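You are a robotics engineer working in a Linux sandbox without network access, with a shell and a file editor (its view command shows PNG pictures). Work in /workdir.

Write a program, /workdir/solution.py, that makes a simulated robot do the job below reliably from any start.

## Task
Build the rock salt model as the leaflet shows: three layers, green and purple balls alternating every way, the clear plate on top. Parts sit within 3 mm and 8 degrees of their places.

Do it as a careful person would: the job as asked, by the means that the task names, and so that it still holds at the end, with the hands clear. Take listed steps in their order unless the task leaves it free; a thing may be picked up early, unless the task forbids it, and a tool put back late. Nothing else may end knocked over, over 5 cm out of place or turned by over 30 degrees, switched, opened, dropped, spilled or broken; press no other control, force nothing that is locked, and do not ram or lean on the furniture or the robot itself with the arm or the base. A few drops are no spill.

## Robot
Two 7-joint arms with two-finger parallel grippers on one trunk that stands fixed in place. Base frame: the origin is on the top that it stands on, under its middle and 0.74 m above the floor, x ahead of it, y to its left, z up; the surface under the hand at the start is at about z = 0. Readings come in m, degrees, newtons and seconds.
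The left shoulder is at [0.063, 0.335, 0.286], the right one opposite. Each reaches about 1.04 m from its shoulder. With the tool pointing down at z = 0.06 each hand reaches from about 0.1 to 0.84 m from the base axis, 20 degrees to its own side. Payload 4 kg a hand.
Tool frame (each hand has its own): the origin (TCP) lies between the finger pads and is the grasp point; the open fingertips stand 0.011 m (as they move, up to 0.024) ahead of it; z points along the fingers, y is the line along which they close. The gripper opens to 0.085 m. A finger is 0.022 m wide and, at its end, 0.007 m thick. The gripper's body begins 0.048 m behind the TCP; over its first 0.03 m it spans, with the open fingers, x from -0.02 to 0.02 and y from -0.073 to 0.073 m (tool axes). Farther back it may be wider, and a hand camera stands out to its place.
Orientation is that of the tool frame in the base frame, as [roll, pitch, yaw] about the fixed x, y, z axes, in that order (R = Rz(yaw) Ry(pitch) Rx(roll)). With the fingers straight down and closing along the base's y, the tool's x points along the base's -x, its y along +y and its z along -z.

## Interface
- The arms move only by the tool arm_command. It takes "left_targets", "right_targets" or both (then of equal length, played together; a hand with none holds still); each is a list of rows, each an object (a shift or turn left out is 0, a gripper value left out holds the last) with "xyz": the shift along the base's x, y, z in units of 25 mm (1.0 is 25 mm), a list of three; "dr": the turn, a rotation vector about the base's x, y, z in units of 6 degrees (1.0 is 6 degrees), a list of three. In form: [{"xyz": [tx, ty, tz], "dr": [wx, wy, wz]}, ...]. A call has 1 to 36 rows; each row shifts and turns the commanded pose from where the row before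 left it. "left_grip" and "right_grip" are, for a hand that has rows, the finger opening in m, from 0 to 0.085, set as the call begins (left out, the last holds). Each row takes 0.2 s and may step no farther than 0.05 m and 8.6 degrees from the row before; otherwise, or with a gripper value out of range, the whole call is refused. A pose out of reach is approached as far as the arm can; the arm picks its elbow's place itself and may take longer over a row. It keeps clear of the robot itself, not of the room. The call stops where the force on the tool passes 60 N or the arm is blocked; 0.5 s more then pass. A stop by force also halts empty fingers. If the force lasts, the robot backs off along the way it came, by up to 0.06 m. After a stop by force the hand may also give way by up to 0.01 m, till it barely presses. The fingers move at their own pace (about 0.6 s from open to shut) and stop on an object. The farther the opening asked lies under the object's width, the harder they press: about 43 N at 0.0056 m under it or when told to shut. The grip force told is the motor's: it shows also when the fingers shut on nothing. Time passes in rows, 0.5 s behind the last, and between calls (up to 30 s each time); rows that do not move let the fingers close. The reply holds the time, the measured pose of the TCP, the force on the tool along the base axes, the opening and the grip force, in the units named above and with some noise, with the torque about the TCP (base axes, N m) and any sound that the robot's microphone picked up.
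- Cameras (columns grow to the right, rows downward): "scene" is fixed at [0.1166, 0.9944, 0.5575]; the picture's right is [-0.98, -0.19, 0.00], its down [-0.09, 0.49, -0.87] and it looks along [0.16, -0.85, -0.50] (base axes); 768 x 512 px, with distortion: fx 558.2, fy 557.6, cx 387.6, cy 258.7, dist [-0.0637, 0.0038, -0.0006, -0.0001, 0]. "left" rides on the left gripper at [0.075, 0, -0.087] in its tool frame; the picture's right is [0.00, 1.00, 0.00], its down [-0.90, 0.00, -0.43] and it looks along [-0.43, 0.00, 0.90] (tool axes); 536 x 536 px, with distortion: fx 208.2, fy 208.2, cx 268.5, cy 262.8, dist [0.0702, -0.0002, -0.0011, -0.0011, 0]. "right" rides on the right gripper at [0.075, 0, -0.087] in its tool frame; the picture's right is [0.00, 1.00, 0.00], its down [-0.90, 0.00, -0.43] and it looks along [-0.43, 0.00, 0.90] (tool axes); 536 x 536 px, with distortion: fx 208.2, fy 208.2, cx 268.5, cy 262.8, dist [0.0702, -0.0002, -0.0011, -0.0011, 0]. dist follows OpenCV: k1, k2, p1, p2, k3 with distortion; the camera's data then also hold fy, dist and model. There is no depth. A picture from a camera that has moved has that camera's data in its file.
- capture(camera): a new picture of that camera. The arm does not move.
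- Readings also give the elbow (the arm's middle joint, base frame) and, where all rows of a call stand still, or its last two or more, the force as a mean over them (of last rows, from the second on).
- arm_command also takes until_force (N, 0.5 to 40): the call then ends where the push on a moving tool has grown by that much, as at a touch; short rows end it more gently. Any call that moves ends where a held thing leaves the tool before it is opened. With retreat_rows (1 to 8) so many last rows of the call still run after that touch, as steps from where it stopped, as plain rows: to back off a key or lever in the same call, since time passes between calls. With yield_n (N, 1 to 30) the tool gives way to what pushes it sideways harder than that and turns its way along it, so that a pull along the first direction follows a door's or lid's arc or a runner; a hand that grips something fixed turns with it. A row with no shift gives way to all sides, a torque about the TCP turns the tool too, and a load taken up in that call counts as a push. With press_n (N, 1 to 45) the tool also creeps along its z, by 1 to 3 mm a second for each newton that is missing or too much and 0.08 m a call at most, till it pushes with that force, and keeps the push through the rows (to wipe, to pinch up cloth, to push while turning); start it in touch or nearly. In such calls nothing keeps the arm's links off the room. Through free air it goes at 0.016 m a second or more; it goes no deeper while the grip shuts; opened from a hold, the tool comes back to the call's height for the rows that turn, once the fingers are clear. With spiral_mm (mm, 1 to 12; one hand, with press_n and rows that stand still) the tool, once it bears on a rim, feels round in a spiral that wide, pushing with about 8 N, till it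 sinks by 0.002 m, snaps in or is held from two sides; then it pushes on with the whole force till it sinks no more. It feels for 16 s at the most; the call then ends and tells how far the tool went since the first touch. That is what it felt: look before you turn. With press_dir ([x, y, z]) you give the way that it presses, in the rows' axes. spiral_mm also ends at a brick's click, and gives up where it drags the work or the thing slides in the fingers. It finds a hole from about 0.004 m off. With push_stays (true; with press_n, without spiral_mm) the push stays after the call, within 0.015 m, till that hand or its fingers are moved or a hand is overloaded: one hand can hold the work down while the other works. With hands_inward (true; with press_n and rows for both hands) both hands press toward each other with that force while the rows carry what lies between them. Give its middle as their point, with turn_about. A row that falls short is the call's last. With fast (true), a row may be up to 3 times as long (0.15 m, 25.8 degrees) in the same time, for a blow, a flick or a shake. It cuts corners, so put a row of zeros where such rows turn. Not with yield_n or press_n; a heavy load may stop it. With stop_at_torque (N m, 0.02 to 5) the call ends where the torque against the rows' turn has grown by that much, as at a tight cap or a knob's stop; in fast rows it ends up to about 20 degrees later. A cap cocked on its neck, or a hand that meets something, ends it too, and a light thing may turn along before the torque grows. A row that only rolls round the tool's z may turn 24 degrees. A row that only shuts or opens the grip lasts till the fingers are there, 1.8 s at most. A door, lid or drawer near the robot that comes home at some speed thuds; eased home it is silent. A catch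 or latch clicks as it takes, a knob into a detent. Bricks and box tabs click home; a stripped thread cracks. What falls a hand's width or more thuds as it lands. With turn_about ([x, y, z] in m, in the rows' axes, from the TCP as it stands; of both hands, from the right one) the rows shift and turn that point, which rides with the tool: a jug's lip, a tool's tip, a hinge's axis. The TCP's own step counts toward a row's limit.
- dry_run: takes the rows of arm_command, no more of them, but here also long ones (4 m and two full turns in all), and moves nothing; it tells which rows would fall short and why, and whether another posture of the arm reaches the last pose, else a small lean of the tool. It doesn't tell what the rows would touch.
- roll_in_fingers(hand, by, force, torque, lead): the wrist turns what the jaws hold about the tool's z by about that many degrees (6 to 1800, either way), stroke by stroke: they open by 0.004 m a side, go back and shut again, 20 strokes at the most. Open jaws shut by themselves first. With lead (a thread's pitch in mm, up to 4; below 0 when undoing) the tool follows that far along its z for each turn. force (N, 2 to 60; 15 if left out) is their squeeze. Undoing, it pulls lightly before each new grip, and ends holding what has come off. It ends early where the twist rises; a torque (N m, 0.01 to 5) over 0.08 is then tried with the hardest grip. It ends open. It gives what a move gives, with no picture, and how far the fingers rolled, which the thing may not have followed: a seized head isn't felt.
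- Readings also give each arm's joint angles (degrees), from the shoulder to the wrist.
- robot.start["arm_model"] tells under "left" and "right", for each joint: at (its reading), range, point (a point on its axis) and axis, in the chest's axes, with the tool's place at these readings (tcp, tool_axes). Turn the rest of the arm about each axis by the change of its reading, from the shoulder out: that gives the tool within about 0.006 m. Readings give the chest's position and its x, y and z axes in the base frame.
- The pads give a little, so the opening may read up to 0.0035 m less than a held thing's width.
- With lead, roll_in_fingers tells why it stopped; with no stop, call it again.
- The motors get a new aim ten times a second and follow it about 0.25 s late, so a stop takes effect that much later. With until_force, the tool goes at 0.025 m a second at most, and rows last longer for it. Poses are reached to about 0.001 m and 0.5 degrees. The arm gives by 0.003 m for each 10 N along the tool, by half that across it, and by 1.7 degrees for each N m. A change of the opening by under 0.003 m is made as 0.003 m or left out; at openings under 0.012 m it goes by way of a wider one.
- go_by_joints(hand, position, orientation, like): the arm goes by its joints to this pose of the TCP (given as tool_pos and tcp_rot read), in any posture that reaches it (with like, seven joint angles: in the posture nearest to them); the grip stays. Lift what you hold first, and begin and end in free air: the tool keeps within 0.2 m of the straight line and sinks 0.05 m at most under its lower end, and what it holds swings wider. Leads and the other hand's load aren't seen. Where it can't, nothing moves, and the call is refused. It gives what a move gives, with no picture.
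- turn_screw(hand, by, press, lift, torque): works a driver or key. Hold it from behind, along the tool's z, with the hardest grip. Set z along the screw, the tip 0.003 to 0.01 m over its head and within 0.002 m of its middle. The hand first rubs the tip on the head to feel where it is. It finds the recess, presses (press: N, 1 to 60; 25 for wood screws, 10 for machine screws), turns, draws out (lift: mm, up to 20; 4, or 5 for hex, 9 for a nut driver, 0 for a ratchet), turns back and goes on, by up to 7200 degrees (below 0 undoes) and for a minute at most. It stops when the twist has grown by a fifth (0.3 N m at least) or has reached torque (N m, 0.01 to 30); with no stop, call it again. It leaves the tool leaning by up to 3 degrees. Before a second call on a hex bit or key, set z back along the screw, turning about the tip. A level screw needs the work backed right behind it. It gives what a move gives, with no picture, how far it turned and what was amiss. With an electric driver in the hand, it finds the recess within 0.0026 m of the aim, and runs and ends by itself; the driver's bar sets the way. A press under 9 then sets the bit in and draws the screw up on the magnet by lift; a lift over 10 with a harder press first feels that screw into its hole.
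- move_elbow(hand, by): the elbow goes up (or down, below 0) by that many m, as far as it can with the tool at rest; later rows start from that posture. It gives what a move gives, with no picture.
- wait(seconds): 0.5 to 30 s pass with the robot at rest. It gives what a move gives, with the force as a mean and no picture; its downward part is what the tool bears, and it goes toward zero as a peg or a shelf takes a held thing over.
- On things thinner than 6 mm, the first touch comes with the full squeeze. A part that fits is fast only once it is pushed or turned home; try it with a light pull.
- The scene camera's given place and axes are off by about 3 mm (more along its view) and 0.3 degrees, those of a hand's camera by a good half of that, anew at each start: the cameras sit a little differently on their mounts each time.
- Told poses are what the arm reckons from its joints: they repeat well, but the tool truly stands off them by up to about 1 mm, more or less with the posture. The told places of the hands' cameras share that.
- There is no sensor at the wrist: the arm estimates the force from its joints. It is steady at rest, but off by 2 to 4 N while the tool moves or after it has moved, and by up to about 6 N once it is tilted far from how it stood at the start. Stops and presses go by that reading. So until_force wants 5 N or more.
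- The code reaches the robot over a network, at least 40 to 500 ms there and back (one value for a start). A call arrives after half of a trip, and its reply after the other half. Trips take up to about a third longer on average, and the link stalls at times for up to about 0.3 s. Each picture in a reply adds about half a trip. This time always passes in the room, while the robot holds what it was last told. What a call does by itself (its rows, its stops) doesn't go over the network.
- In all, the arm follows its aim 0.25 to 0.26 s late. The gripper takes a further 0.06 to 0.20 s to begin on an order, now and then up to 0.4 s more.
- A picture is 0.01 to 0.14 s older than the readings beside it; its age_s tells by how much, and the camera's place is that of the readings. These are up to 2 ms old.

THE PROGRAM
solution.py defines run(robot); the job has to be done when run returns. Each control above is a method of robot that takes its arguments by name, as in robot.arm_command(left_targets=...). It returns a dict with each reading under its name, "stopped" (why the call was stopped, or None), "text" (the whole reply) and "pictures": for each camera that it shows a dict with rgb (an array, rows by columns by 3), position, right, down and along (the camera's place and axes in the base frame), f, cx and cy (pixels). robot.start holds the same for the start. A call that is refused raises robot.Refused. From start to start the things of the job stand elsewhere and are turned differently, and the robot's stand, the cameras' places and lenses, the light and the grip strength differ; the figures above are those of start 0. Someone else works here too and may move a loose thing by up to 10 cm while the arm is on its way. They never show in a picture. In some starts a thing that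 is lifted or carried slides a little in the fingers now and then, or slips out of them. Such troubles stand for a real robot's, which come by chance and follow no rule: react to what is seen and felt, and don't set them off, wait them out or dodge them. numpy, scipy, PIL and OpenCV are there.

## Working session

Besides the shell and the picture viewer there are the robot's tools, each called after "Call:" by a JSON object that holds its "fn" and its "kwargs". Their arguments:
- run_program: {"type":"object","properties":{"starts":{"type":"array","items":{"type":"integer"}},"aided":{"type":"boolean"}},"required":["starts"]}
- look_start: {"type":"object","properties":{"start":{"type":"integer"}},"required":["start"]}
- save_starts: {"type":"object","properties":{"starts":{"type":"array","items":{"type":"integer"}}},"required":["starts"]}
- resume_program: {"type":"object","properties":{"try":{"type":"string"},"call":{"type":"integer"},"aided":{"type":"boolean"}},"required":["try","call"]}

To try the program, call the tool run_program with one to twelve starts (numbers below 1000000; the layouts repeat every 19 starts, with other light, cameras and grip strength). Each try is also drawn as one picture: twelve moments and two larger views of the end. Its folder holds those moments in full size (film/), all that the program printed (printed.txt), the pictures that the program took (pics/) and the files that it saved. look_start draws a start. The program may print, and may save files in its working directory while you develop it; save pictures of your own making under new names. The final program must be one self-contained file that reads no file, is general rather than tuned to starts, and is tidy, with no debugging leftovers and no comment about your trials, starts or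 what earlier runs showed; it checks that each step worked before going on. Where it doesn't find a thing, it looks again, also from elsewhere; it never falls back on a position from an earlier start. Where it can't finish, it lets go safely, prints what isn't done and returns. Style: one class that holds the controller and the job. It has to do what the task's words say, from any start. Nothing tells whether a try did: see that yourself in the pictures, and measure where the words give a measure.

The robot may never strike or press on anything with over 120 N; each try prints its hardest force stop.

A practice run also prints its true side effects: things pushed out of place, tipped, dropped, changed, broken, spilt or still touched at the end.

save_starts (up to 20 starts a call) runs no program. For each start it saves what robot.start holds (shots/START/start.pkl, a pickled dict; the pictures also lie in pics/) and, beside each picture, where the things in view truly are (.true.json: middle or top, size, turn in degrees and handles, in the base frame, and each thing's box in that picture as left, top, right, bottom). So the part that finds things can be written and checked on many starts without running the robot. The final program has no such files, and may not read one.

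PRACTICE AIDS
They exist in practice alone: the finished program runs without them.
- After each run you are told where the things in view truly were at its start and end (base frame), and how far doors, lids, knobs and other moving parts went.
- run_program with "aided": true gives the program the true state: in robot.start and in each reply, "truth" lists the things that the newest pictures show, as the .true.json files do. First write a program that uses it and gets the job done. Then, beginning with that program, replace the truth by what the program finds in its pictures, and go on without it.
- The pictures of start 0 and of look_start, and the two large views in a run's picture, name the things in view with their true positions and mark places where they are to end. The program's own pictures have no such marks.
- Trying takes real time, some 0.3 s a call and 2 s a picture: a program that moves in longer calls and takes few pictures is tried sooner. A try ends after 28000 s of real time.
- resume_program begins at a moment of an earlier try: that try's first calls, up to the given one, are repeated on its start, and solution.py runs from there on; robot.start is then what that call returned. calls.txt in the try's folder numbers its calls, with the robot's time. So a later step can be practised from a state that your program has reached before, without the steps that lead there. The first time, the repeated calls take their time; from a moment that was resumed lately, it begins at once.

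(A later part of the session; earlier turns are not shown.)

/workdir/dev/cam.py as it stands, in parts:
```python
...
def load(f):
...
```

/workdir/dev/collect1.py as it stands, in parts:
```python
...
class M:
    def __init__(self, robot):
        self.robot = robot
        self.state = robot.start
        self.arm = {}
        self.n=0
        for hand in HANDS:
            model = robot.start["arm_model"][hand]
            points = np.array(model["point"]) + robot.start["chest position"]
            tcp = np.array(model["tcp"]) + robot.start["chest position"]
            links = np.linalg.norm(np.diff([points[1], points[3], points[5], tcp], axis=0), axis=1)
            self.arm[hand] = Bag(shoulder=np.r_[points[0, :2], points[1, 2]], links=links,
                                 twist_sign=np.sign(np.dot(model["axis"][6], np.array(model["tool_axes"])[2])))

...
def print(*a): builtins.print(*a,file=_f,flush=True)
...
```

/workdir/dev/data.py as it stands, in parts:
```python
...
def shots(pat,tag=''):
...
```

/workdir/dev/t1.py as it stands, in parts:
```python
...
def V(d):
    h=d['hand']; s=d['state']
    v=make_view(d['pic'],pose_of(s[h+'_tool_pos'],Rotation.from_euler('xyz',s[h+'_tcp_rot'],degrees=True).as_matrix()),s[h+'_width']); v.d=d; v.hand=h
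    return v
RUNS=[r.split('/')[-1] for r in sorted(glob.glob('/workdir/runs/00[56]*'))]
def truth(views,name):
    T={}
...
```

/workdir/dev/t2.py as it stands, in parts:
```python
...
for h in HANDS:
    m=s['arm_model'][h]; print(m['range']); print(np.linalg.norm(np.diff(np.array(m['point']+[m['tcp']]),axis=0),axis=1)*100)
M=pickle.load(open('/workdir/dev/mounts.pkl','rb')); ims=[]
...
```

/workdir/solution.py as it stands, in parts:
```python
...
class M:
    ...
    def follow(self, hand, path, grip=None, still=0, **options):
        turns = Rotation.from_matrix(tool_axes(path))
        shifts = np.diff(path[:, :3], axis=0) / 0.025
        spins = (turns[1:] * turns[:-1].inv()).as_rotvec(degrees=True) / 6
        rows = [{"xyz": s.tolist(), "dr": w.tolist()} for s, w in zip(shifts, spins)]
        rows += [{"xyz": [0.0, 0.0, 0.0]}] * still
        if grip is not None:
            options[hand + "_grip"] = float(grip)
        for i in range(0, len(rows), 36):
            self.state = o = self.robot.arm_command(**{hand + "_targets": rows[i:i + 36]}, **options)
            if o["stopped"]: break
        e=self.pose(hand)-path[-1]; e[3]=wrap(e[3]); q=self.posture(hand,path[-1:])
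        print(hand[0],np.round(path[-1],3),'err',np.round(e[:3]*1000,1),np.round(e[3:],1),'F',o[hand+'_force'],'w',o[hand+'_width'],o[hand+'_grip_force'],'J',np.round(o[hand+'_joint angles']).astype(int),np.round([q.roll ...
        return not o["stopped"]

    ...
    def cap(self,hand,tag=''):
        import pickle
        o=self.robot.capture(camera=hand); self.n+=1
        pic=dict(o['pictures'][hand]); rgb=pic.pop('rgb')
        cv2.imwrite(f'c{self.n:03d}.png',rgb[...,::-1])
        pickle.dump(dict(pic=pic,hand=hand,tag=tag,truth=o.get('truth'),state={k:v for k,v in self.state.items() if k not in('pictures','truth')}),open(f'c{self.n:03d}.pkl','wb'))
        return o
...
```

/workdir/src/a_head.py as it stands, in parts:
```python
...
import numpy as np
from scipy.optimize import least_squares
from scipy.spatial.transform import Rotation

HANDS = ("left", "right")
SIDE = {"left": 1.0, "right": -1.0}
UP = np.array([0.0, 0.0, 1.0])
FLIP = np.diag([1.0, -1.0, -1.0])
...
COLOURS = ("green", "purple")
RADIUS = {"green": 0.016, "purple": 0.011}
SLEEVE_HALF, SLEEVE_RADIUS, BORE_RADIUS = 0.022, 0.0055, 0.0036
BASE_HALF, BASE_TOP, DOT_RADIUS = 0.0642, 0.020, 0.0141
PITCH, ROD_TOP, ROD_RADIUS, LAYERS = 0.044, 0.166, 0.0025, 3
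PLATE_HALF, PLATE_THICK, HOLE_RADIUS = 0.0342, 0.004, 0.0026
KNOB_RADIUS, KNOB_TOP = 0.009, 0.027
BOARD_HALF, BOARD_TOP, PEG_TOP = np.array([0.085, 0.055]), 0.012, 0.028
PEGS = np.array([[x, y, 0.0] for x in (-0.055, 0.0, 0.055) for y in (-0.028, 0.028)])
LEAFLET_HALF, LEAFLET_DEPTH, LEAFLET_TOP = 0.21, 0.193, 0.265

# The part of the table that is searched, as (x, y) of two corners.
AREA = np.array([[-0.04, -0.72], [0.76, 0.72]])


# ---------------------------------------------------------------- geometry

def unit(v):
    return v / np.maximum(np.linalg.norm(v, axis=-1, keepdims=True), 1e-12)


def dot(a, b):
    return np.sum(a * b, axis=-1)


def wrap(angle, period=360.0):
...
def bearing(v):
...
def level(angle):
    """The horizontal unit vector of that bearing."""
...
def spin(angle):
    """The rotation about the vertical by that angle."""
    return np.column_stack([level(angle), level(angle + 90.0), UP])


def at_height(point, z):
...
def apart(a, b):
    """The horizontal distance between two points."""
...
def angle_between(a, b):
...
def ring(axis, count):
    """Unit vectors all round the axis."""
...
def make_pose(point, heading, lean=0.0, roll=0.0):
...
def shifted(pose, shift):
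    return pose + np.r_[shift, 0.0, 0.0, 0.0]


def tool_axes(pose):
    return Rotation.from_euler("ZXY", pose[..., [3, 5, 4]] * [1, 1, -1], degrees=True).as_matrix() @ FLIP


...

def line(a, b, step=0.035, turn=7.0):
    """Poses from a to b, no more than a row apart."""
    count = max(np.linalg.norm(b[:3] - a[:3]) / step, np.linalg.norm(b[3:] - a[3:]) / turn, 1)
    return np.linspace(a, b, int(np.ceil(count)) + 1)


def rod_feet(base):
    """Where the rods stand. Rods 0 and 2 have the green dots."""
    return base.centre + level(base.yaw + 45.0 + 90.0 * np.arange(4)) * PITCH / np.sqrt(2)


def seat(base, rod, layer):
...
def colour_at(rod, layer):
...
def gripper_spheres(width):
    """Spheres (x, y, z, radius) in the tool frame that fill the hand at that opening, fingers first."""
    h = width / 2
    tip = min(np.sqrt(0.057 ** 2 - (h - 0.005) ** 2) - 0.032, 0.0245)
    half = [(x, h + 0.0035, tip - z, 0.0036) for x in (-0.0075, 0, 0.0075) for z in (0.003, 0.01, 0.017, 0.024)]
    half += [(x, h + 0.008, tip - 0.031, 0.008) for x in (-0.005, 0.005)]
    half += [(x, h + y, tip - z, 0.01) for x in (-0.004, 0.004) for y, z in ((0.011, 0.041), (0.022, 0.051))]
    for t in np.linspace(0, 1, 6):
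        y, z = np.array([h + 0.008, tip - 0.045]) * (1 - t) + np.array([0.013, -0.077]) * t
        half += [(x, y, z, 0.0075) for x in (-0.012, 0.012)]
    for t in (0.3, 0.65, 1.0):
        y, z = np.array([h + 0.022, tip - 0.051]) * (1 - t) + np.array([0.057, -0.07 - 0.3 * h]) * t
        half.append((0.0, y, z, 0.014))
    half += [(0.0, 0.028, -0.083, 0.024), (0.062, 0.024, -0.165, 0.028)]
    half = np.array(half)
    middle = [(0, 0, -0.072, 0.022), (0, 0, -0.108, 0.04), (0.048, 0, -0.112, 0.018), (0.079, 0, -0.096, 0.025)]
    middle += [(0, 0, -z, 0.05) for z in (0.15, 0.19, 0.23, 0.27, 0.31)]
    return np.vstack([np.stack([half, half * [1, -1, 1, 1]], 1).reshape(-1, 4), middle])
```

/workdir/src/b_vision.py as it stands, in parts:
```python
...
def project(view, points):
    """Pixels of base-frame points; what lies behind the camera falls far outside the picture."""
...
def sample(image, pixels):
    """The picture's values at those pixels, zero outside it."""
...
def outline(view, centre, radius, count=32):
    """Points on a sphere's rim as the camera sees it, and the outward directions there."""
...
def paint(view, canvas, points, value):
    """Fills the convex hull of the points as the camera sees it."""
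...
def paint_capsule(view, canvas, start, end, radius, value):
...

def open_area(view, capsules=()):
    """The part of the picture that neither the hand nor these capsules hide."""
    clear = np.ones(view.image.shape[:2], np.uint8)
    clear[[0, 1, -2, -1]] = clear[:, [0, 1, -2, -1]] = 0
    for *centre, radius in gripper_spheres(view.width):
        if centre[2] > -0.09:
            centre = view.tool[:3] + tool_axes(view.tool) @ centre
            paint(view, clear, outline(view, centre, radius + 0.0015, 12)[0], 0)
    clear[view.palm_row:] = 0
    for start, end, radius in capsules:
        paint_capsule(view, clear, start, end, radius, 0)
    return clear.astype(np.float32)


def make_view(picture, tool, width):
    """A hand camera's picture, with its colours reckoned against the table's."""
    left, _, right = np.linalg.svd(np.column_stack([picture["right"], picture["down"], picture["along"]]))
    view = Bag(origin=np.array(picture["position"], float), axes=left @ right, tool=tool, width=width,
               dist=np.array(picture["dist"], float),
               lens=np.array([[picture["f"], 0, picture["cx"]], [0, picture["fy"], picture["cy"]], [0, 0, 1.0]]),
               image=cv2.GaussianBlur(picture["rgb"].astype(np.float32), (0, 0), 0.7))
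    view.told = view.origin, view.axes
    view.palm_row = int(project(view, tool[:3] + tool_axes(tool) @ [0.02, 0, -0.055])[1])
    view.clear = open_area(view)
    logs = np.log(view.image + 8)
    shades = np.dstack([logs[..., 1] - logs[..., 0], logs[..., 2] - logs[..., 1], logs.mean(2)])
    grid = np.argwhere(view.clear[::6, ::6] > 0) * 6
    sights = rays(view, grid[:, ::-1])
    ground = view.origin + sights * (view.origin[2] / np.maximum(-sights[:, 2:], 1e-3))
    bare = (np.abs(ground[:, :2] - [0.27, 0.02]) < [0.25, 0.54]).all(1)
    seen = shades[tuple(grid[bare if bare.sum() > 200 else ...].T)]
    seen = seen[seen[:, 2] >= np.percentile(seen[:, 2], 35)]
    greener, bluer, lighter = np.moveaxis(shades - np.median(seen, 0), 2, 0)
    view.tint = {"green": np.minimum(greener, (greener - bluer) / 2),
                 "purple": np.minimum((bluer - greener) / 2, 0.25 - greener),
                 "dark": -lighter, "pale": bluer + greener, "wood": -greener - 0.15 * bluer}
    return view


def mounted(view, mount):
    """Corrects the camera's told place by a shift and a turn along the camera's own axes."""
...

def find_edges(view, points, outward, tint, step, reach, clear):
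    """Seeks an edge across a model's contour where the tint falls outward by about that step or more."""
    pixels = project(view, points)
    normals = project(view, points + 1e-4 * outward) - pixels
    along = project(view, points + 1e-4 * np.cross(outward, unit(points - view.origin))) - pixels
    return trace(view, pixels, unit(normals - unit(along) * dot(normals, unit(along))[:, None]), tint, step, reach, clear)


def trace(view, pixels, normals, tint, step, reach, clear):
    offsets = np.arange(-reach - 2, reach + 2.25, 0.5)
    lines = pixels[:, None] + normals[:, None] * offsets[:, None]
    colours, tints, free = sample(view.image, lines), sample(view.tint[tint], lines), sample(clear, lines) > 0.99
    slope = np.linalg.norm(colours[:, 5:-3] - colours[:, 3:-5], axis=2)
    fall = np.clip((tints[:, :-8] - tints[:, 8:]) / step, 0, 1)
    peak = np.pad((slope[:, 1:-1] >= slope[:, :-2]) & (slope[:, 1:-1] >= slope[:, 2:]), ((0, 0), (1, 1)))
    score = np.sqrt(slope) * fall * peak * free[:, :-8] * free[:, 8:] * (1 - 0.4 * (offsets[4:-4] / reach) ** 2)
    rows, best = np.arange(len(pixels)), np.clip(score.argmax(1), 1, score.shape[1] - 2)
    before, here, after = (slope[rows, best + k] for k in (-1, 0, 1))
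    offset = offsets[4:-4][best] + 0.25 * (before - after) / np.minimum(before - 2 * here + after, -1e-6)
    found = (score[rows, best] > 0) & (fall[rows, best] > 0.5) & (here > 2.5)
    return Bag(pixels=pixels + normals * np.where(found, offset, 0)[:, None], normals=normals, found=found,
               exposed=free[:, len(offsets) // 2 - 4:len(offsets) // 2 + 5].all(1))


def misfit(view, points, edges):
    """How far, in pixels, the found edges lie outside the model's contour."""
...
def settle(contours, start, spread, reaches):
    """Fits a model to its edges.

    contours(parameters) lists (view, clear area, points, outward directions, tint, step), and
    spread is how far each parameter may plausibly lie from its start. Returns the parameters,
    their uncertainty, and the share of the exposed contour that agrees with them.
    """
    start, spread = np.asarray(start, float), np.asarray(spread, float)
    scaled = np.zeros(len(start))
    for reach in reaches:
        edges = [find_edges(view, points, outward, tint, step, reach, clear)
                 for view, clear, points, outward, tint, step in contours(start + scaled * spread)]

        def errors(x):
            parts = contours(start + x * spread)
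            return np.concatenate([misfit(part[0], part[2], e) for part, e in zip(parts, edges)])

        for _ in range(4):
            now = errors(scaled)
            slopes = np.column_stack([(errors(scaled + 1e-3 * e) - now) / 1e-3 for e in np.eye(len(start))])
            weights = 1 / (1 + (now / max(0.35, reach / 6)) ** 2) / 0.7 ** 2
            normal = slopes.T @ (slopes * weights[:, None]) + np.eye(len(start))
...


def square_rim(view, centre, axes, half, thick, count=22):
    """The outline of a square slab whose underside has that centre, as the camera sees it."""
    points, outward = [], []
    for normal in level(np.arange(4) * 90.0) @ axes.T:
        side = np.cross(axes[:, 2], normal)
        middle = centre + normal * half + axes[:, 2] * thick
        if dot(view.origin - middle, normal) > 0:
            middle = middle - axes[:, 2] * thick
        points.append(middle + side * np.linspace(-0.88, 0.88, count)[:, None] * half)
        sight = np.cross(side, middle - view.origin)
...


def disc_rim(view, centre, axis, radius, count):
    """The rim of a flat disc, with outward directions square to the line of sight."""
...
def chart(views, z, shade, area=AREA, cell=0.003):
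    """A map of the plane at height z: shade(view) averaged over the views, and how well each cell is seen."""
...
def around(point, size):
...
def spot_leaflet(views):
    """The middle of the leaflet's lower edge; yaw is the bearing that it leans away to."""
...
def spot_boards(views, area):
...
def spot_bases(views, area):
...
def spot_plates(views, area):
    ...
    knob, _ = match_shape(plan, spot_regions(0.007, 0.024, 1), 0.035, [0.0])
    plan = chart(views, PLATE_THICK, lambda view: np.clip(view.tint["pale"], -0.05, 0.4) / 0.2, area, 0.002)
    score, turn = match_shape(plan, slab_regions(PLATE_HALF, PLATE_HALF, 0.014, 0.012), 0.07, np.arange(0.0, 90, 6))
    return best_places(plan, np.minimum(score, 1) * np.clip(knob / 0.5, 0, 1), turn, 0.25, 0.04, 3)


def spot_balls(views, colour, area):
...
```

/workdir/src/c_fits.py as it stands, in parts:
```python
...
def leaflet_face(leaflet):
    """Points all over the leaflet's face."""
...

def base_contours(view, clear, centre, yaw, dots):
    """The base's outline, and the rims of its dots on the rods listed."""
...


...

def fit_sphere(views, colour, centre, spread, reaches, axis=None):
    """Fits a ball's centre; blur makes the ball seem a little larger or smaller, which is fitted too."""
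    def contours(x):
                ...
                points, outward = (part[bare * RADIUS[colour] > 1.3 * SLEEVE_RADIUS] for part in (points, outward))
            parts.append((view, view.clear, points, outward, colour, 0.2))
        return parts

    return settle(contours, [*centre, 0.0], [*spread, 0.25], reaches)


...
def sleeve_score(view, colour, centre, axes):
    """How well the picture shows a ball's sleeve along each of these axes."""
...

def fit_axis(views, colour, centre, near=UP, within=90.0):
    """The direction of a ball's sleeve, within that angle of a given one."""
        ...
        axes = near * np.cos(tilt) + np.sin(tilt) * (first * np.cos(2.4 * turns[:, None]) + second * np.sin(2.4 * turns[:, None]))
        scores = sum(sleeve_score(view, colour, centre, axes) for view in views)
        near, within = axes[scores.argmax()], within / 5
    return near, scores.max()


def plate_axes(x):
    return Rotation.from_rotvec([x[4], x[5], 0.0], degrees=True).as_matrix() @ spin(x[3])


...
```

View /workdir/dev/a.png

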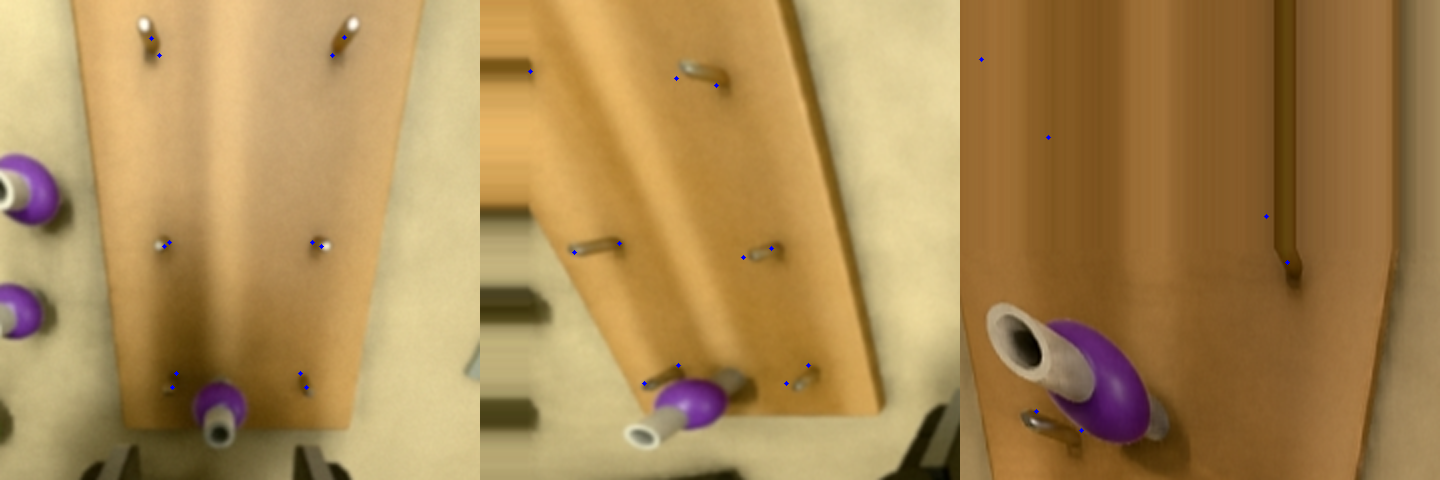

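```bash
cd /workdir; python - <<'E'
s=open('src/a_head.py').read()
s=s.replace("PEGS = np.array([[x, y, 0.0] for x in (-0.055, 0.0, 0.055) for y in (-0.028, 0.028)])","PEGS = np.array([[x, y, 0.0] for x in (-0.056, 0.0, 0.056) for y in (-0.03, 0.03)])")
s=s.replace('RADIUS = {"green": 0.016, "purple": 0.011}','RADIUS = {"green": 0.016, "purple": 0.011, "plate": 0.009}  # where each part is gripped')
s=s.replace("KNOB_RADIUS, KNOB_TOP = 0.009, 0.027","KNOB_MIDDLE, KNOB_TOP = 0.02, 0.027")
s=s.replace("""# The part of the table that is searched, as (x, y) of two corners.
AREA = np.array([[-0.04, -0.72], [0.76, 0.72]])
""","""# The part of the table that is searched, as (x, y) of two corners.
AREA = np.array([[-0.04, -0.68], [0.76, 0.68]])

# The hands.
FINGER_AHEAD = 0.024  # fingertips ahead of the TCP, at the openings used for gripping
WIDE = 0.085
TRANSIT, HIGH = 0.23, 0.32  # TCP heights that clear the rods, and everything
HOVER = 0.065  # length of the slow approach to a part
TOUCH = 6.0  # newtons that end a careful move
PARK = (0.39, 0.56, 0.34, 35.0)
# Places (x, y, z, heading) from which the left hand looks the table over; the right one mirrors them.
TOURS = (((0.30, 0.47, 0.33, 110.0), (0.33, 0.27, 0.33, 0.0), (0.28, 0.10, 0.33, -100.0)),
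         ((0.26, 0.54, 0.33, 170.0), (0.42, 0.40, 0.33, 40.0), (0.42, 0.12, 0.33, -20.0), (0.22, 0.12, 0.33, -165.0)))
""")
s=s.replace("""    half += [(x, h + 0.008, tip - 0.031, 0.008) for x in (-0.005, 0.005)]
    half += [(x, h + y, tip - z, 0.01) for x in (-0.004, 0.004) for y, z in ((0.011, 0.041), (0.022, 0.051))]
""","""    half += [(x, h + y, tip - z, r) for x in (-0.005, 0.005) for y, z, r in ((0.006, 0.022, 0.005), (0.008, 0.031, 0.008))]
    half += [(x, h + y, tip - z, 0.011) for x in (-0.004, 0.004) for y, z in ((0.011, 0.041), (0.022, 0.051))]
""")
s=s.replace("""def rod_feet(base):""","""def part_axes(axis, beside):
    \"\"\"Axes whose third is the given one, and whose second is as near as can be to beside.\"\"\"
    first = unit(np.cross(beside, axis))
    return np.column_stack([first, np.cross(axis, first), axis])


def grip_point(part):
    return part.centre + part.axes[:, 2] * (KNOB_MIDDLE if part.kind == "plate" else 0.0)


def rod_feet(base):""")
open('src/a_head.py','w').write(s)

s=open('src/b_vision.py').read()
a=s.index('def open_area'); b=s.index('def make_view')
s=s[:a]+'''def paint_post(view, canvas, foot, bottom, top, radius, value):
    rim = ring(UP, 20) * radius
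    paint(view, canvas, np.vstack([at_height(foot, bottom) + rim, at_height(foot, top) + rim]), value)


def open_area(view, tool, width):
    """The part of the picture that the camera's own hand does not hide."""
    clear = np.ones(view.image.shape[:2], np.float32)
    clear[[0, 1, -2, -1]] = clear[:, [0, 1, -2, -1]] = 0
    for *centre, radius in gripper_spheres(width):
        if centre[2] > -0.09:
            paint(view, clear, outline(view, tool[:3] + tool_axes(tool) @ centre, radius + 0.001, 12)[0], 0)
    clear[int(project(view, tool[:3] + tool_axes(tool) @ [0.02, 0, -0.053])[1]):] = 0
    return clear


def hiding(view, capsules):
    """A copy of the view in which whatever lies behind these capsules counts as unseen."""
    view = Bag(**{**vars(view), "clear": view.clear.copy()})
    for start, end, radius in capsules:
        paint_capsule(view, view.clear, start, end, radius, 0)
    return view


def exposure(view, point):
    """How well a point is seen: 0 if hidden, up to 1 from straight above."""
    return float(sample(view.clear, project(view, point[None]))[0] * unit(view.origin - point)[2])


def on_ray(view, point, z):
    """The point at height z that the camera sees in line with this one."""
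    return view.origin + (point - view.origin) * (view.origin[2] - z) / (view.origin[2] - point[2])


'''+s[b:]
s=s.replace("axes=left @ right, tool=tool, width=width,\n               dist=","axes=left @ right, dist=")
s=s.replace("""    view.palm_row = int(project(view, tool[:3] + tool_axes(tool) @ [0.02, 0, -0.055])[1])
    view.clear = open_area(view)
""","""    view.clear = open_area(view, tool, width)
""")
s=s.replace("def find_edges(view, points, outward, tint, step, reach, clear):","def find_edges(view, points, outward, tint, step, reach):")
s=s.replace("""    return trace(view, pixels, unit(normals - unit(along) * dot(normals, unit(along))[:, None]), tint, step, reach, clear)


def trace(view, pixels, normals, tint, step, reach, clear):
""","""    normals = unit(normals - unit(along) * dot(normals, unit(along))[:, None])
""").replace("sample(clear, lines)","sample(view.clear, lines)")
s=s.replace("lists (view, clear area, points,","lists (view, points,")
s=s.replace("""        edges = [find_edges(view, points, outward, tint, step, reach, clear)
                 for view, clear, points, outward, tint, step in contours(start + scaled * spread)]
""","""        edges = [find_edges(*part, reach) for part in contours(start + scaled * spread)]
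""").replace("misfit(part[0], part[2], e)","misfit(*part[:2], e)")
s=s.replace('''def square_rim(view, centre, axes, half, thick, count=22):
    """The outline of a square slab whose underside has that centre, as the camera sees it."""
    points, outward = [], []
    for normal in level(np.arange(4) * 90.0) @ axes.T:
        side = np.cross(axes[:, 2], normal)
        middle = centre + normal * half + axes[:, 2] * thick
''','''def slab_rim(view, centre, axes, half, thick, count=22):
    """The outline of a rectangular slab whose underside has that centre, as the camera sees it."""
    points, outward, half = [], [], np.resize(half, 5)
    for k, normal in enumerate(level(np.arange(4) * 90.0) @ axes.T):
        side = np.cross(axes[:, 2], normal)
        middle = centre + normal * half[k] + axes[:, 2] * thick
''').replace("[:, None] * half)","[:, None] * half[k + 1])")
s=s.replace('''    plan = chart(views, PLATE_THICK, lambda view: np.clip(view.tint["pale"], -0.05, 0.4) / 0.2, area, 0.002)
''','''    plan = chart(views, PLATE_THICK, lambda view: np.clip(view.tint["pale"], -0.05, 0.4) / 0.2 * (view.tint["green"] < 0.15),
                 area, 0.002)
''').replace("turn, 0.25, 0.04, 3)","turn, 0.2, 0.04, 5)")
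open('src/b_vision.py','w').write(s)

s=open('src/c_fits.py').read()
a=s.index('def base_contours'); b=s.index('def fit_sphere')
s=s[:a]+'''def fit_board(view, board):
    def contours(x):
        return [(view, *slab_rim(view, at_height(x, 0.0), spin(x[2]), BOARD_HALF, BOARD_TOP), "wood", 0.06)]

    fit = settle(contours, [*board.centre[:2], board.yaw], [0.008, 0.008, 4], (7, 3))
    return Bag(centre=at_height(fit.x, 0.0), yaw=fit.x[2]) if fit.count > 25 else board


def stack_capsules(base, stacks):
    return [(seat(base, rod, 0), seat(base, rod, count - 1), 0.019) for rod, count in enumerate(stacks) if count]


def base_contours(view, x, stacks):
    """The base's outline and the rims of its bare dots, for x = its middle and its yaw."""
    base = Bag(centre=at_height(x, 0.0), yaw=x[2])
    parts = [(view, *slab_rim(view, base.centre, spin(base.yaw), BASE_HALF, BASE_TOP), "dark", 0.2)]
    for rod, foot in enumerate(rod_feet(base)):
        if not stacks[rod]:
            parts.append((view, *disc_rim(view, foot + BASE_TOP * UP, UP, DOT_RADIUS, 16), colour_at(rod, 0), 0.15))
    return parts


def fit_base(view, guess, stacks):
    """The base near that guess, or None if the picture does not show it there."""
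    bare = hiding(view, stack_capsules(guess, stacks))
    fit = settle(lambda x: base_contours(bare, x, stacks), [*guess.centre[:2], guess.yaw], [0.004, 0.004, 3], (7, 3, 2))
    base = Bag(centre=at_height(fit.x, 0.0), yaw=fit.x[2])
    if fit.count < 20 or fit.share < 0.45 or fit.sigma[:2].max() > 0.0008:
        return None
    drawn = draw_model(view, base, stacks)
    shown = [likeness(view, drawn, cv2.erode(np.uint8(drawn == label), np.ones((3, 3))) > 0) for label in (1, 2)]
    return base if min(shown) > 0.3 and max(shown) > 0.55 else None


def fit_mount(views, base):
    """Fits the camera's place on the hand, together with the bare base that all these views show."""
    def contours(x):
        return [part for view in views for part in base_contours(mounted(view, x[3:]), x, [0] * 4)]

    return settle(contours, [*base.centre[:2], base.yaw, 0, 0, 0, 0, 0, 0],
                  [0.01, 0.01, 5, 0.002, 0.002, 0.003, 0.004, 0.004, 0.004], (7, 4, 2))


def draw_model(view, base, stacks):
    """The colours that the camera should see on the base: 1 for green, 2 for purple."""
    canvas = np.zeros(view.clear.shape, np.uint8)
    feet = list(enumerate(rod_feet(base)))
    for rod, foot in feet:
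        paint_post(view, canvas, foot, BASE_TOP, BASE_TOP, DOT_RADIUS, 1 + rod % 2)
    for layer in range(LAYERS):
        z = BASE_TOP + PITCH * (layer + 0.5)
        for rod, foot in feet:
            if layer < stacks[rod]:
                radius = RADIUS[colour_at(rod, layer)]
                paint_post(view, canvas, foot, z - SLEEVE_HALF, z, SLEEVE_RADIUS, 0)
                paint(view, canvas, outline(view, at_height(foot, z), radius)[0], 1 + (rod + layer) % 2)
                paint_post(view, canvas, foot, z + 0.9 * radius, z + SLEEVE_HALF, SLEEVE_RADIUS, 0)
        for rod, foot in feet:
            if layer >= stacks[rod]:
                paint_post(view, canvas, foot, z - SLEEVE_HALF, z + SLEEVE_HALF, ROD_RADIUS, 0)
    for rod, foot in feet:
        paint_post(view, canvas, foot, PLATE_SEAT, ROD_TOP, ROD_RADIUS, 0)
    return canvas


def likeness(view, drawn, where):
    """The share of those pixels that have the colour drawn; a half if next to none is in sight."""
    where = where & (view.clear > 0.99)
    seen = np.where(view.tint["green"] > 0.2, 1, 2 * (view.tint["purple"] > 0.2))
    return (np.sum(seen[where] == drawn[where]) + 2) / (where.sum() + 4)


def shows_more(view, base, stacks, rod):
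    """By how much the picture favours one more ball on that rod; from -1 to 1."""
    drawn = [draw_model(view, base, stacks + extra * (np.arange(4) == rod)) for extra in (0, 1)]
    return likeness(view, drawn[1], drawn[0] != drawn[1]) - likeness(view, drawn[0], drawn[0] != drawn[1])


'''+s[b:]
s=s.replace("(view, view.clear, points, outward, colour, 0.2)","(view, points, outward, colour, 0.2)")
a=s.index('def plate_axes')
s=s[:a]+'''def fit_plate(views, centre, axes, spread, reaches):
    """Fits the plate's outline and holes; spread is for its middle and for its turns about x, y and z."""
    def turned(x):
        return Rotation.from_rotvec(x[3:], degrees=True).as_matrix() @ axes

    def contours(x):
        parts, now = [], turned(x)
        for view in views:
            parts.append((view, *slab_rim(view, x[:3], now, PLATE_HALF, PLATE_THICK), "pale", 0.08))
            for hole in rod_feet(Bag(centre=UP * PLATE_THICK / 2, yaw=0.0)) @ now.T + x[:3]:
                points, outward = disc_rim(view, hole, now[:, 2], HOLE_RADIUS, 10)
                parts.append((view, points, -outward, "pale", 0.06))
        return parts

    fit = settle(contours, [*centre, 0, 0, 0], spread, reaches)
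    fit.centre, fit.axes = fit.x[:3], turned(fit.x)
    return fit
'''
open('src/c_fits.py','w').write(s)
s=open('src/a_head.py').read()
s=s.replace("KNOB_MIDDLE, KNOB_TOP = 0.02, 0.027","KNOB_MIDDLE, KNOB_TOP, PLATE_SEAT = 0.02, 0.027, BASE_TOP + LAYERS * PITCH").replace("from scipy.optimize import least_squares\n","")
open('src/a_head.py','w').write(s)
E
cat > src/d_space.py <<'E'


# ---------------------------------------------------------------- room to move

def arm_geometry(start, hand):
    model = start["arm_model"][hand]
    points = np.array([*model["point"], model["tcp"]]) + start["chest position"]
    return Bag(shoulder=at_height(points[0], points[1, 2]), links=np.linalg.norm(np.diff(points[1::2], axis=0), axis=1),
               twist_sign=np.sign(np.dot(model["axis"][6], model["tool_axes"][2])))


def posture(arm, poses):
    """The arm at these tool poses with its elbow up: its wrist and elbow, and its last three joints' angles."""
    def angle(a, b, about):
        return np.degrees(np.arctan2(dot(np.cross(a, b), about), dot(a, b)))

    upper, fore, tool = arm.links
    _, closing, pointing = np.moveaxis(tool_axes(poses), -1, 0)
    wrist = poses[..., :3] - tool * pointing
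    span = np.linalg.norm(wrist - arm.shoulder, axis=-1, keepdims=True)
    towards = (wrist - arm.shoulder) / span
    normal = unit(np.cross(UP, towards))
    along = np.clip((upper ** 2 - fore ** 2 + span ** 2) / (2 * span), -upper, upper)
    elbow = arm.shoulder + towards * along + np.cross(towards, normal) * np.sqrt(upper ** 2 - along ** 2)
    forearm = unit(wrist - elbow)
    hinge = unit(np.cross(forearm, pointing))
    return Bag(wrist=wrist, elbow=elbow, span=span[..., 0], out=apart(wrist, arm.shoulder), roll=angle(normal, hinge, forearm),
               bend=angle(forearm, pointing, hinge), twist=angle(-hinge, closing, pointing))


def ease(limb):
    """How far a posture keeps from the arm's limits, in about degrees; below zero it is to be avoided."""
    return np.min([400 * (limb.span - 0.255), 400 * (0.73 - limb.span), 400 * (limb.out - 0.17), limb.bend - 18, 102 - limb.bend,
                   120 - np.abs(limb.roll), 150 - np.abs(limb.twist)], 0)


def swing(arm, a, b):
    """Poses from a to b that carry the wrist round the shoulder."""
    path = np.linspace(a, b, 60)
    back = arm.links[2] * tool_axes(path)[..., 2]
    ends = (path[:, :3] - back - arm.shoulder)[[0, -1]]
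    wrist = level(np.linspace(*bearing(ends), 60)) * np.linspace(*np.linalg.norm(ends[:, :2], axis=1), 60)[:, None]
    path[:, :2] = (arm.shoulder + wrist + back)[:, :2]
    count = max(60 * np.linalg.norm(np.diff(path[:, :3], axis=0), axis=1).max() / 0.04, np.linalg.norm(b[3:] - a[3:]) / 7)
    return np.array([np.interp(np.linspace(0, 59, int(count) + 2), np.arange(60), column) for column in path.T]).T


def part_capsules(part):
    axis = part.axes[:, 2]
    if part.kind != "plate":
        tip = axis * (SLEEVE_HALF - 0.003)
        return [(part.centre, part.centre, RADIUS[part.kind]), (part.centre - tip, part.centre + tip, SLEEVE_RADIUS)]
    along, beside = part.axes[:, 0] * PLATE_HALF, part.axes[:, 1] * PLATE_HALF
    strips = [(part.centre - along + beside * k, part.centre + along + beside * k, PLATE_THICK) for k in np.linspace(-1, 1, 11)]
    return strips + [(part.centre, grip_point(part), RADIUS["plate"] + 0.001)]


def part_spheres(part):
    """Spheres (x, y, z, radius) that cover a part."""
    if part.kind == "plate":
        return np.array([[*corner, 0.008] for corner in rod_feet(Bag(centre=np.zeros(3), yaw=0.0)) * 1.4 @ part.axes.T + part.centre])
    return np.array([[*(part.centre + part.axes[:, 2] * k * (SLEEVE_HALF - 0.004)), SLEEVE_RADIUS if k else RADIUS[part.kind]]
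                     for k in (-1, 0, 1)])


def limb_spheres(arm, poses, carried):
    """Centres and radii of spheres that fill the hand and the forearm at each of these poses."""
    limb = posture(arm, poses)
    hand = poses[..., None, :3] + carried[:, :3] @ np.swapaxes(tool_axes(poses), -1, -2)
    forearm = limb.wrist[..., None, :] + (limb.elbow - limb.wrist)[..., None, :] * np.linspace(0.12, 0.6, 5)[:, None]
    return np.concatenate([hand, forearm], -2), np.r_[carried[:, 3], [0.055] * 5]


def distances(points, solids):
    """How far each point is from the nearest of the solids, up to a hand's width."""
    flat = points.reshape(-1, 3)
    nearest = np.full(len(flat), 0.1)
    low, high = flat.min(0) - 0.1, flat.max(0) + 0.1
    for start, end, radius in solids.capsules:
        if (np.maximum(start, end) + radius > low).all() and (np.minimum(start, end) - radius < high).all():
            way = unit(end - start)
            along = np.clip((flat - start) @ way, 0, np.linalg.norm(end - start))
            nearest = np.minimum(nearest, np.linalg.norm(flat - start - along[:, None] * way, axis=1) - radius)
    for slab, half, top in solids.slabs:
        beyond = np.abs((flat - slab.centre) @ spin(slab.yaw)) - [*np.resize(half, 2), top]
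        nearest = np.minimum(nearest, np.linalg.norm(np.maximum(beyond, 0), axis=1) + np.minimum(beyond.max(1), 0))
    if solids.leaflet:
        u, v, z = ((flat - solids.leaflet.centre) @ spin(solids.leaflet.yaw)).T
        face = (z * LEAFLET_DEPTH - u * LEAFLET_TOP) / np.hypot(LEAFLET_DEPTH, LEAFLET_TOP)
        nearest = np.minimum(nearest, np.max([face, np.abs(v) - LEAFLET_HALF, u - LEAFLET_DEPTH, z - LEAFLET_TOP], 0) - 0.008)
    return nearest.reshape(points.shape[:-1])


def cheapest(arm, routes, costs, carried, solids):
    """Of these routes (rows of poses) the best that the arm can take: its index and its whole cost."""
    limb = posture(arm, routes)
    slack = ease(limb).min(1)
    costs = np.where(slack < 0, np.inf, costs + 0.2 * np.clip(1 - slack / 20, 0, 1))
    order = np.argsort(costs)[:min(np.isfinite(costs).sum(), 1500)]
    best = None, np.inf
    for batch in (order[k:k + 30] for k in range(0, len(order), 30)):
        if costs[batch[0]] >= best[1]:
            break
        centres, radii = limb_spheres(arm, routes[batch], carried)
        gap = (np.minimum(distances(centres, solids), centres[..., 2]) - radii).min((1, 2))
        astray = np.clip((np.abs(centres[..., 1]) + radii).max((1, 2)) - 0.6, 0, None)
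        total = costs[batch] + np.interp(gap, [-0.0015, 0.0, 0.002, 0.007], [4.0, 1.6, 0.6, 0.0], np.inf) + 20 * astray
        if total.min() < best[1]:
            best = batch[total.argmin()], total.min()
    return best
E
python - <<'E'
import numpy as np
from scipy.spatial.transform import Rotation
import scipy; print(scipy.__version__)
try: print(Rotation.from_euler("ZXY",np.zeros((3,2,3))).as_matrix().shape)
except Exception as e: print(e)
E
```

```text
1.16.1
Expected `angles` to be at most 2-dimensional with width equal to number of axes specified, got (3, 2, 3) for shape
```

```bash
cd /workdir; python - <<'E'
s=open('src/a_head.py').read()
a=s.index('def tool_axes'); b=s.index('def line(')
s=s[:a]+'''def raised(pose, z):
    """The pose, lifted to that height if it is lower."""
    return np.maximum(pose, [-np.inf, -np.inf, z, -np.inf, -np.inf, -np.inf])


def drawn_back(pose, length):
    return shifted(pose, -length * tool_axes(pose)[..., 2])


def tool_axes(pose):
    turns = Rotation.from_euler("ZXY", (pose[..., [3, 5, 4]] * [1, 1, -1]).reshape(-1, 3), degrees=True)
    return turns.as_matrix().reshape(*pose.shape[:-1], 3, 3) @ FLIP


def pose_of(point, axes):
    angles = Rotation.from_matrix(axes @ FLIP).as_euler("ZXY", degrees=True)
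    return np.concatenate([point, angles[..., [0, 2, 1]] * [1, -1, 1]], -1)


def pose_gap(a, b):
    """The distance and the angle between two poses."""
    return np.linalg.norm(a[:3] - b[:3]), np.degrees(Rotation.from_matrix(tool_axes(a).T @ tool_axes(b)).magnitude())


'''+s[b:]
s=s.replace("    return pose + np.r_[shift, 0.0, 0.0, 0.0]","    return pose + np.concatenate([shift, np.zeros_like(shift)], -1)")
s=s.replace("    return np.column_stack([level(angle), level(angle + 90.0), UP])","    return np.stack(np.broadcast_arrays(level(angle), level(angle + 90.0), UP), -1)")
s=s.replace("""HOVER = 0.065""","""GAP, SQUEEZE = 0.011, 0.007  # opening beyond a part's width, and grip under it
HOVER = 0.065""")
s=s.replace("""PARK = (""","""LOWEST = 0.124  # TCP height at which the palm still clears a rod's tip
PARK = (""")
s=s.replace("""

# ---------------------------------------------------------------- geometry""","""
# Ways to grip, each with its cost: the tool's lean, and how far the fingertips reach past the grip point.
STANDING_LEANS = {0: 0.0, -10: 0.9, 10: 0.9, -20: 1.2, 20: 1.2, -28: 1.3, 28: 1.3, -36: 1.5, 36: 1.5, -44: 1.8, 44: 1.8}
LYING_LEANS = {-26: 2.0, -33: 2.1, -19: 2.3, 0: 4.5, 20: 4.8}
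DEPTHS = {0.012: 0.0, 0.0085: 0.15, 0.0055: 0.4}
# Offsets (towards the camera, sideways) at which a part is offered to the rods, one try after another.
NUDGES = ((0, 0), (0, 0), (0.003, 0), (-0.003, 0), (0, 0.003), (0, -0.003))


# ---------------------------------------------------------------- geometry""")
open('src/a_head.py','w').write(s)
s=open('src/c_fits.py').read()
s=s.replace("    return Bag(centre=at_height(fit.x, 0.0), yaw=fit.x[2]) if fit.count > 25 else board","    return Bag(centre=at_height(fit.x, 0.0), yaw=fit.x[2]) if fit.count >= 45 else None")
s=s.replace("    return near, scores.max()","    return near")
s=s.replace('''def fit_axis(views, colour, centre, near=UP, within=90.0):''','''def fit_axis(view, colour, centre, near, within):''')
s=s.replace('''        scores = sum(sleeve_score(view, colour, centre, axes) for view in views)
        near, within = axes[scores.argmax()], within / 5''','''        near, within = axes[sleeve_score(view, colour, centre, axes).argmax()], within / 5''')
s=s.replace('''    return settle(contours, [*centre, 0.0], [*spread, 0.25], reaches)
''','''    fit = settle(contours, [*centre, 0.0], [*spread, 0.25], reaches)
    fit.centre = fit.x[:3]
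    return fit
''')
open('src/c_fits.py','w').write(s)
E
cat > src/f_job.py <<'E'


# ---------------------------------------------------------------- the controller and the job

class RockSaltBuilder:
    """Works with one hand at a time, and keeps a model of the table that each picture brings up to date."""

    def __init__(self, robot):
        self.robot, self.state = robot, robot.start
        self.arms = {hand: arm_geometry(robot.start, hand) for hand in HANDS}
        self.mounts = {}
        self.hand = None
        self.held = None  # the part in the hand, in the tool frame
        self.leaflet = self.base = None
        self.boards, self.loose, self.setbacks = [], [], []
        self.stacks, self.capped = np.zeros(4, int), False
        self.unsure = True  # whether the whole table wants looking over

    # ------------------------------------------------------------ the job

    def run(self):
        try:
            for hand in sorted(HANDS, key=lambda hand: -abs(self.pose(hand)[1])):
                self.take_over(hand)
            self.build()
            if self.held:
                self.put_down()
            self.park()
        except self.robot.Refused as refusal:
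            print("The robot refused a move:", refusal)
        if self.capped:
            print("The model is built.")
        else:
            print(f"Not done: {4 * LAYERS - self.stacks.sum()} balls and the top plate are not on the rods.")

    def build(self):
        fruitless = 0
        for _ in range(120):
            if self.capped or fruitless > 5:
                return
            if self.unsure:
                self.survey(TOURS[fruitless % len(TOURS)])
            plans = [self.plan_grasp(part) for part in self.loose if self.base and part.kind in self.wanted()]
            plan = min(filter(None, plans), key=lambda plan: plan.cost, default=None)
            if not plan:
                self.unsure, fruitless = True, fruitless + 1
            elif self.pick(plan):
                fruitless = 0
                self.install()
                if self.held and not self.put_down():
                    return

    def open_rods(self, kind):
        """The rods on which the layer being built still lacks a ball of that colour."""
        layer = self.stacks.min()
        return [rod for rod in range(4) if self.stacks[rod] == layer < LAYERS and colour_at(rod, layer) == kind]

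    def wanted(self):
        return [colour for colour in COLOURS if self.open_rods(colour)] or ["plate"]

    def pick(self, plan):
        """Takes a part up, measuring it anew from above, from close by and from between the fingers."""
        part = plan.part
        self.take_over(plan.hand)
        if not self.travel(raised(drawn_back(plan.pose, HOVER), TRANSIT), grip=2 * RADIUS[part.kind] + GAP):
            return self.give_way(plan)
        views = [self.look()]
        self.take_stock(views, around(part.centre, 0.2))
        if not any(other is part for other in self.loose) or not self.measure(part, views):
            self.forget(part)
            return False
        fresh = self.plan_grasp(part, like=plan)
        if not fresh or fresh.cost > plan.cost + 0.5:
            return False
        for back in (HOVER, 0.0):
            plan, point = fresh, grip_point(part)
            if not (self.go(drawn_back(plan.pose, HOVER), still=2 * bool(back))
                    and (back or self.go(plan.pose, step=0.005, still=1, careful=True))):
                return self.give_way(plan)
            views.append(self.look())
            if not self.measure(part, views):
                return self.give_way(plan)
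            fresh = self.plan_grasp(part, like=plan) if back else plan
            if not fresh:
                return self.give_way(plan)
        shift = grip_point(part) - point
        if np.linalg.norm(shift) > 0.006:
            return self.give_way(plan)
        self.align(shifted(plan.pose, shift))
        self.set_grip(2 * RADIUS[part.kind] - SQUEEZE)
        self.hold(part)
        self.held.centre[1] = 0.0
        self.forget(part)
        if self.holding():
            self.go(shifted(self.pose(), 0.02 * UP), step=0.01) and self.go(raised(self.pose(), TRANSIT))
        return self.holding() or self.give_way(plan)

    def install(self):
        """Lowers the part in the hand over its rod or rods, lets it go, and sees that it sits."""
        plan, misses = None, 0
        for _ in range(14):
            plan = plan and self.plan_install(like=plan) or self.plan_install()
            if not plan or misses == len(NUDGES):
                return
            self.travel(plan.over)
            if not self.holding():
                return
            view = self.look()
            self.measure_held(view)
            if not (self.locate_base([view], around(self.base.centre, 0.2)) or self.search_base()):
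                self.unsure = True
                return
            plan = self.plan_install(like=plan)
            if not plan or pose_gap(plan.over, self.pose()) > (0.004,) or pose_gap(plan.over, self.pose())[1] > 4:
                continue
            nudge = spin(plan.over[3]) @ [*NUDGES[misses], 0.0]
            self.align(shifted(plan.over, nudge))
            if self.thread(plan, nudge):
                self.release()
                return self.confirm(plan)
            misses += 1

    def thread(self, plan, nudge):
        """Lowers the part gently; if it does not go over the rod, takes it back up."""
        start = self.pose()
        down = self.go(shifted(plan.pose, nudge), step=0.004, careful=True)
        for _ in range(2):
            if not down and self.holding() and self.pose()[2] < plan.over[2] - 0.026:
                down = self.go(make_pose(at_height(self.pose(), plan.pose[2]), *plan.pose[3:]), step=0.003, careful=True)
        if not self.held or not self.holding():
            return True
        if down or self.pose()[2] < plan.pose[2] + (0.002 if plan.rod is None else 0.02):
            base = fit_base(self.look(), self.base, self.stacks)
            if base and apart(base.centre, self.base.centre) < 0.006:
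                self.base = base
                return True
        self.go(raised(self.pose(), start[2]), step=0.01)
        return False

    def confirm(self, plan):
        """Looks at the model from a little aside to see whether the part just released is on it."""
        above = raised(self.pose(), TRANSIT)
        self.go(shifted(self.pose(), 0.03 * UP), step=0.01)
        asides = np.array([[shifted(above, level(above[3]) * step)] for step in (0.05, 0.025, 0.0)])
        best, _ = cheapest(self.arms[self.hand], asides, np.array([0.0, 0.3, 0.6]), gripper_spheres(WIDE), self.solids())
        self.go(above)
        self.go(above if best is None else asides[best, 0], grip=WIDE, still=2)
        view = self.look()
        if plan.rod is None:
            self.capped = self.shows_plate(view)
            seated = self.capped
        else:
            more = self.stacks + (np.arange(4) == plan.rod)
            base = fit_base(view, self.base, more) or self.base
            seated = shows_more(view, base, self.stacks, plan.rod) > 0
            self.stacks = more if seated else self.stacks
        self.unsure = self.unsure or not seated
        print(f"{plan.kind}: {'in place' if seated else 'not seen in place'}")

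    def put_down(self):
        """Stands the part in the hand on a free spot, from where it can be taken from straight above."""
        plan = None
        for _ in range(6):
            plan = plan or self.plan_put_down()
            if not plan:
                return False
            self.travel(raised(plan.pose, TRANSIT))
            if not self.holding():
                return True
            view = self.look()
            self.measure_held(view)
            self.take_stock([view], around(plan.spot, 0.2))
            plan = self.plan_put_down(like=plan)
            if not plan:
                continue
            self.go(raised(plan.pose, TRANSIT))
            self.go(shifted(plan.pose, 0.07 * UP), still=1)
            self.go(shifted(plan.pose, 0.008 * UP), step=0.005, careful=True)
            self.go(plan.pose, step=0.002, careful=True)
            if self.holding() and self.pose()[2] > plan.pose[2] + 0.005:
                self.setbacks.append((plan.spot, plan.pose[3]))
                self.go(raised(self.pose(), TRANSIT))
                plan = None
                continue
            if self.held:
                self.loose.append(self.carried())
            self.release()
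            self.withdraw()
            return True
        return False

    def give_way(self, plan):
        """Backs off from a grasp that went wrong, and makes the same grasp less attractive."""
        self.setbacks.append((plan.part.centre, plan.pose[3]))
        self.withdraw()
        return False

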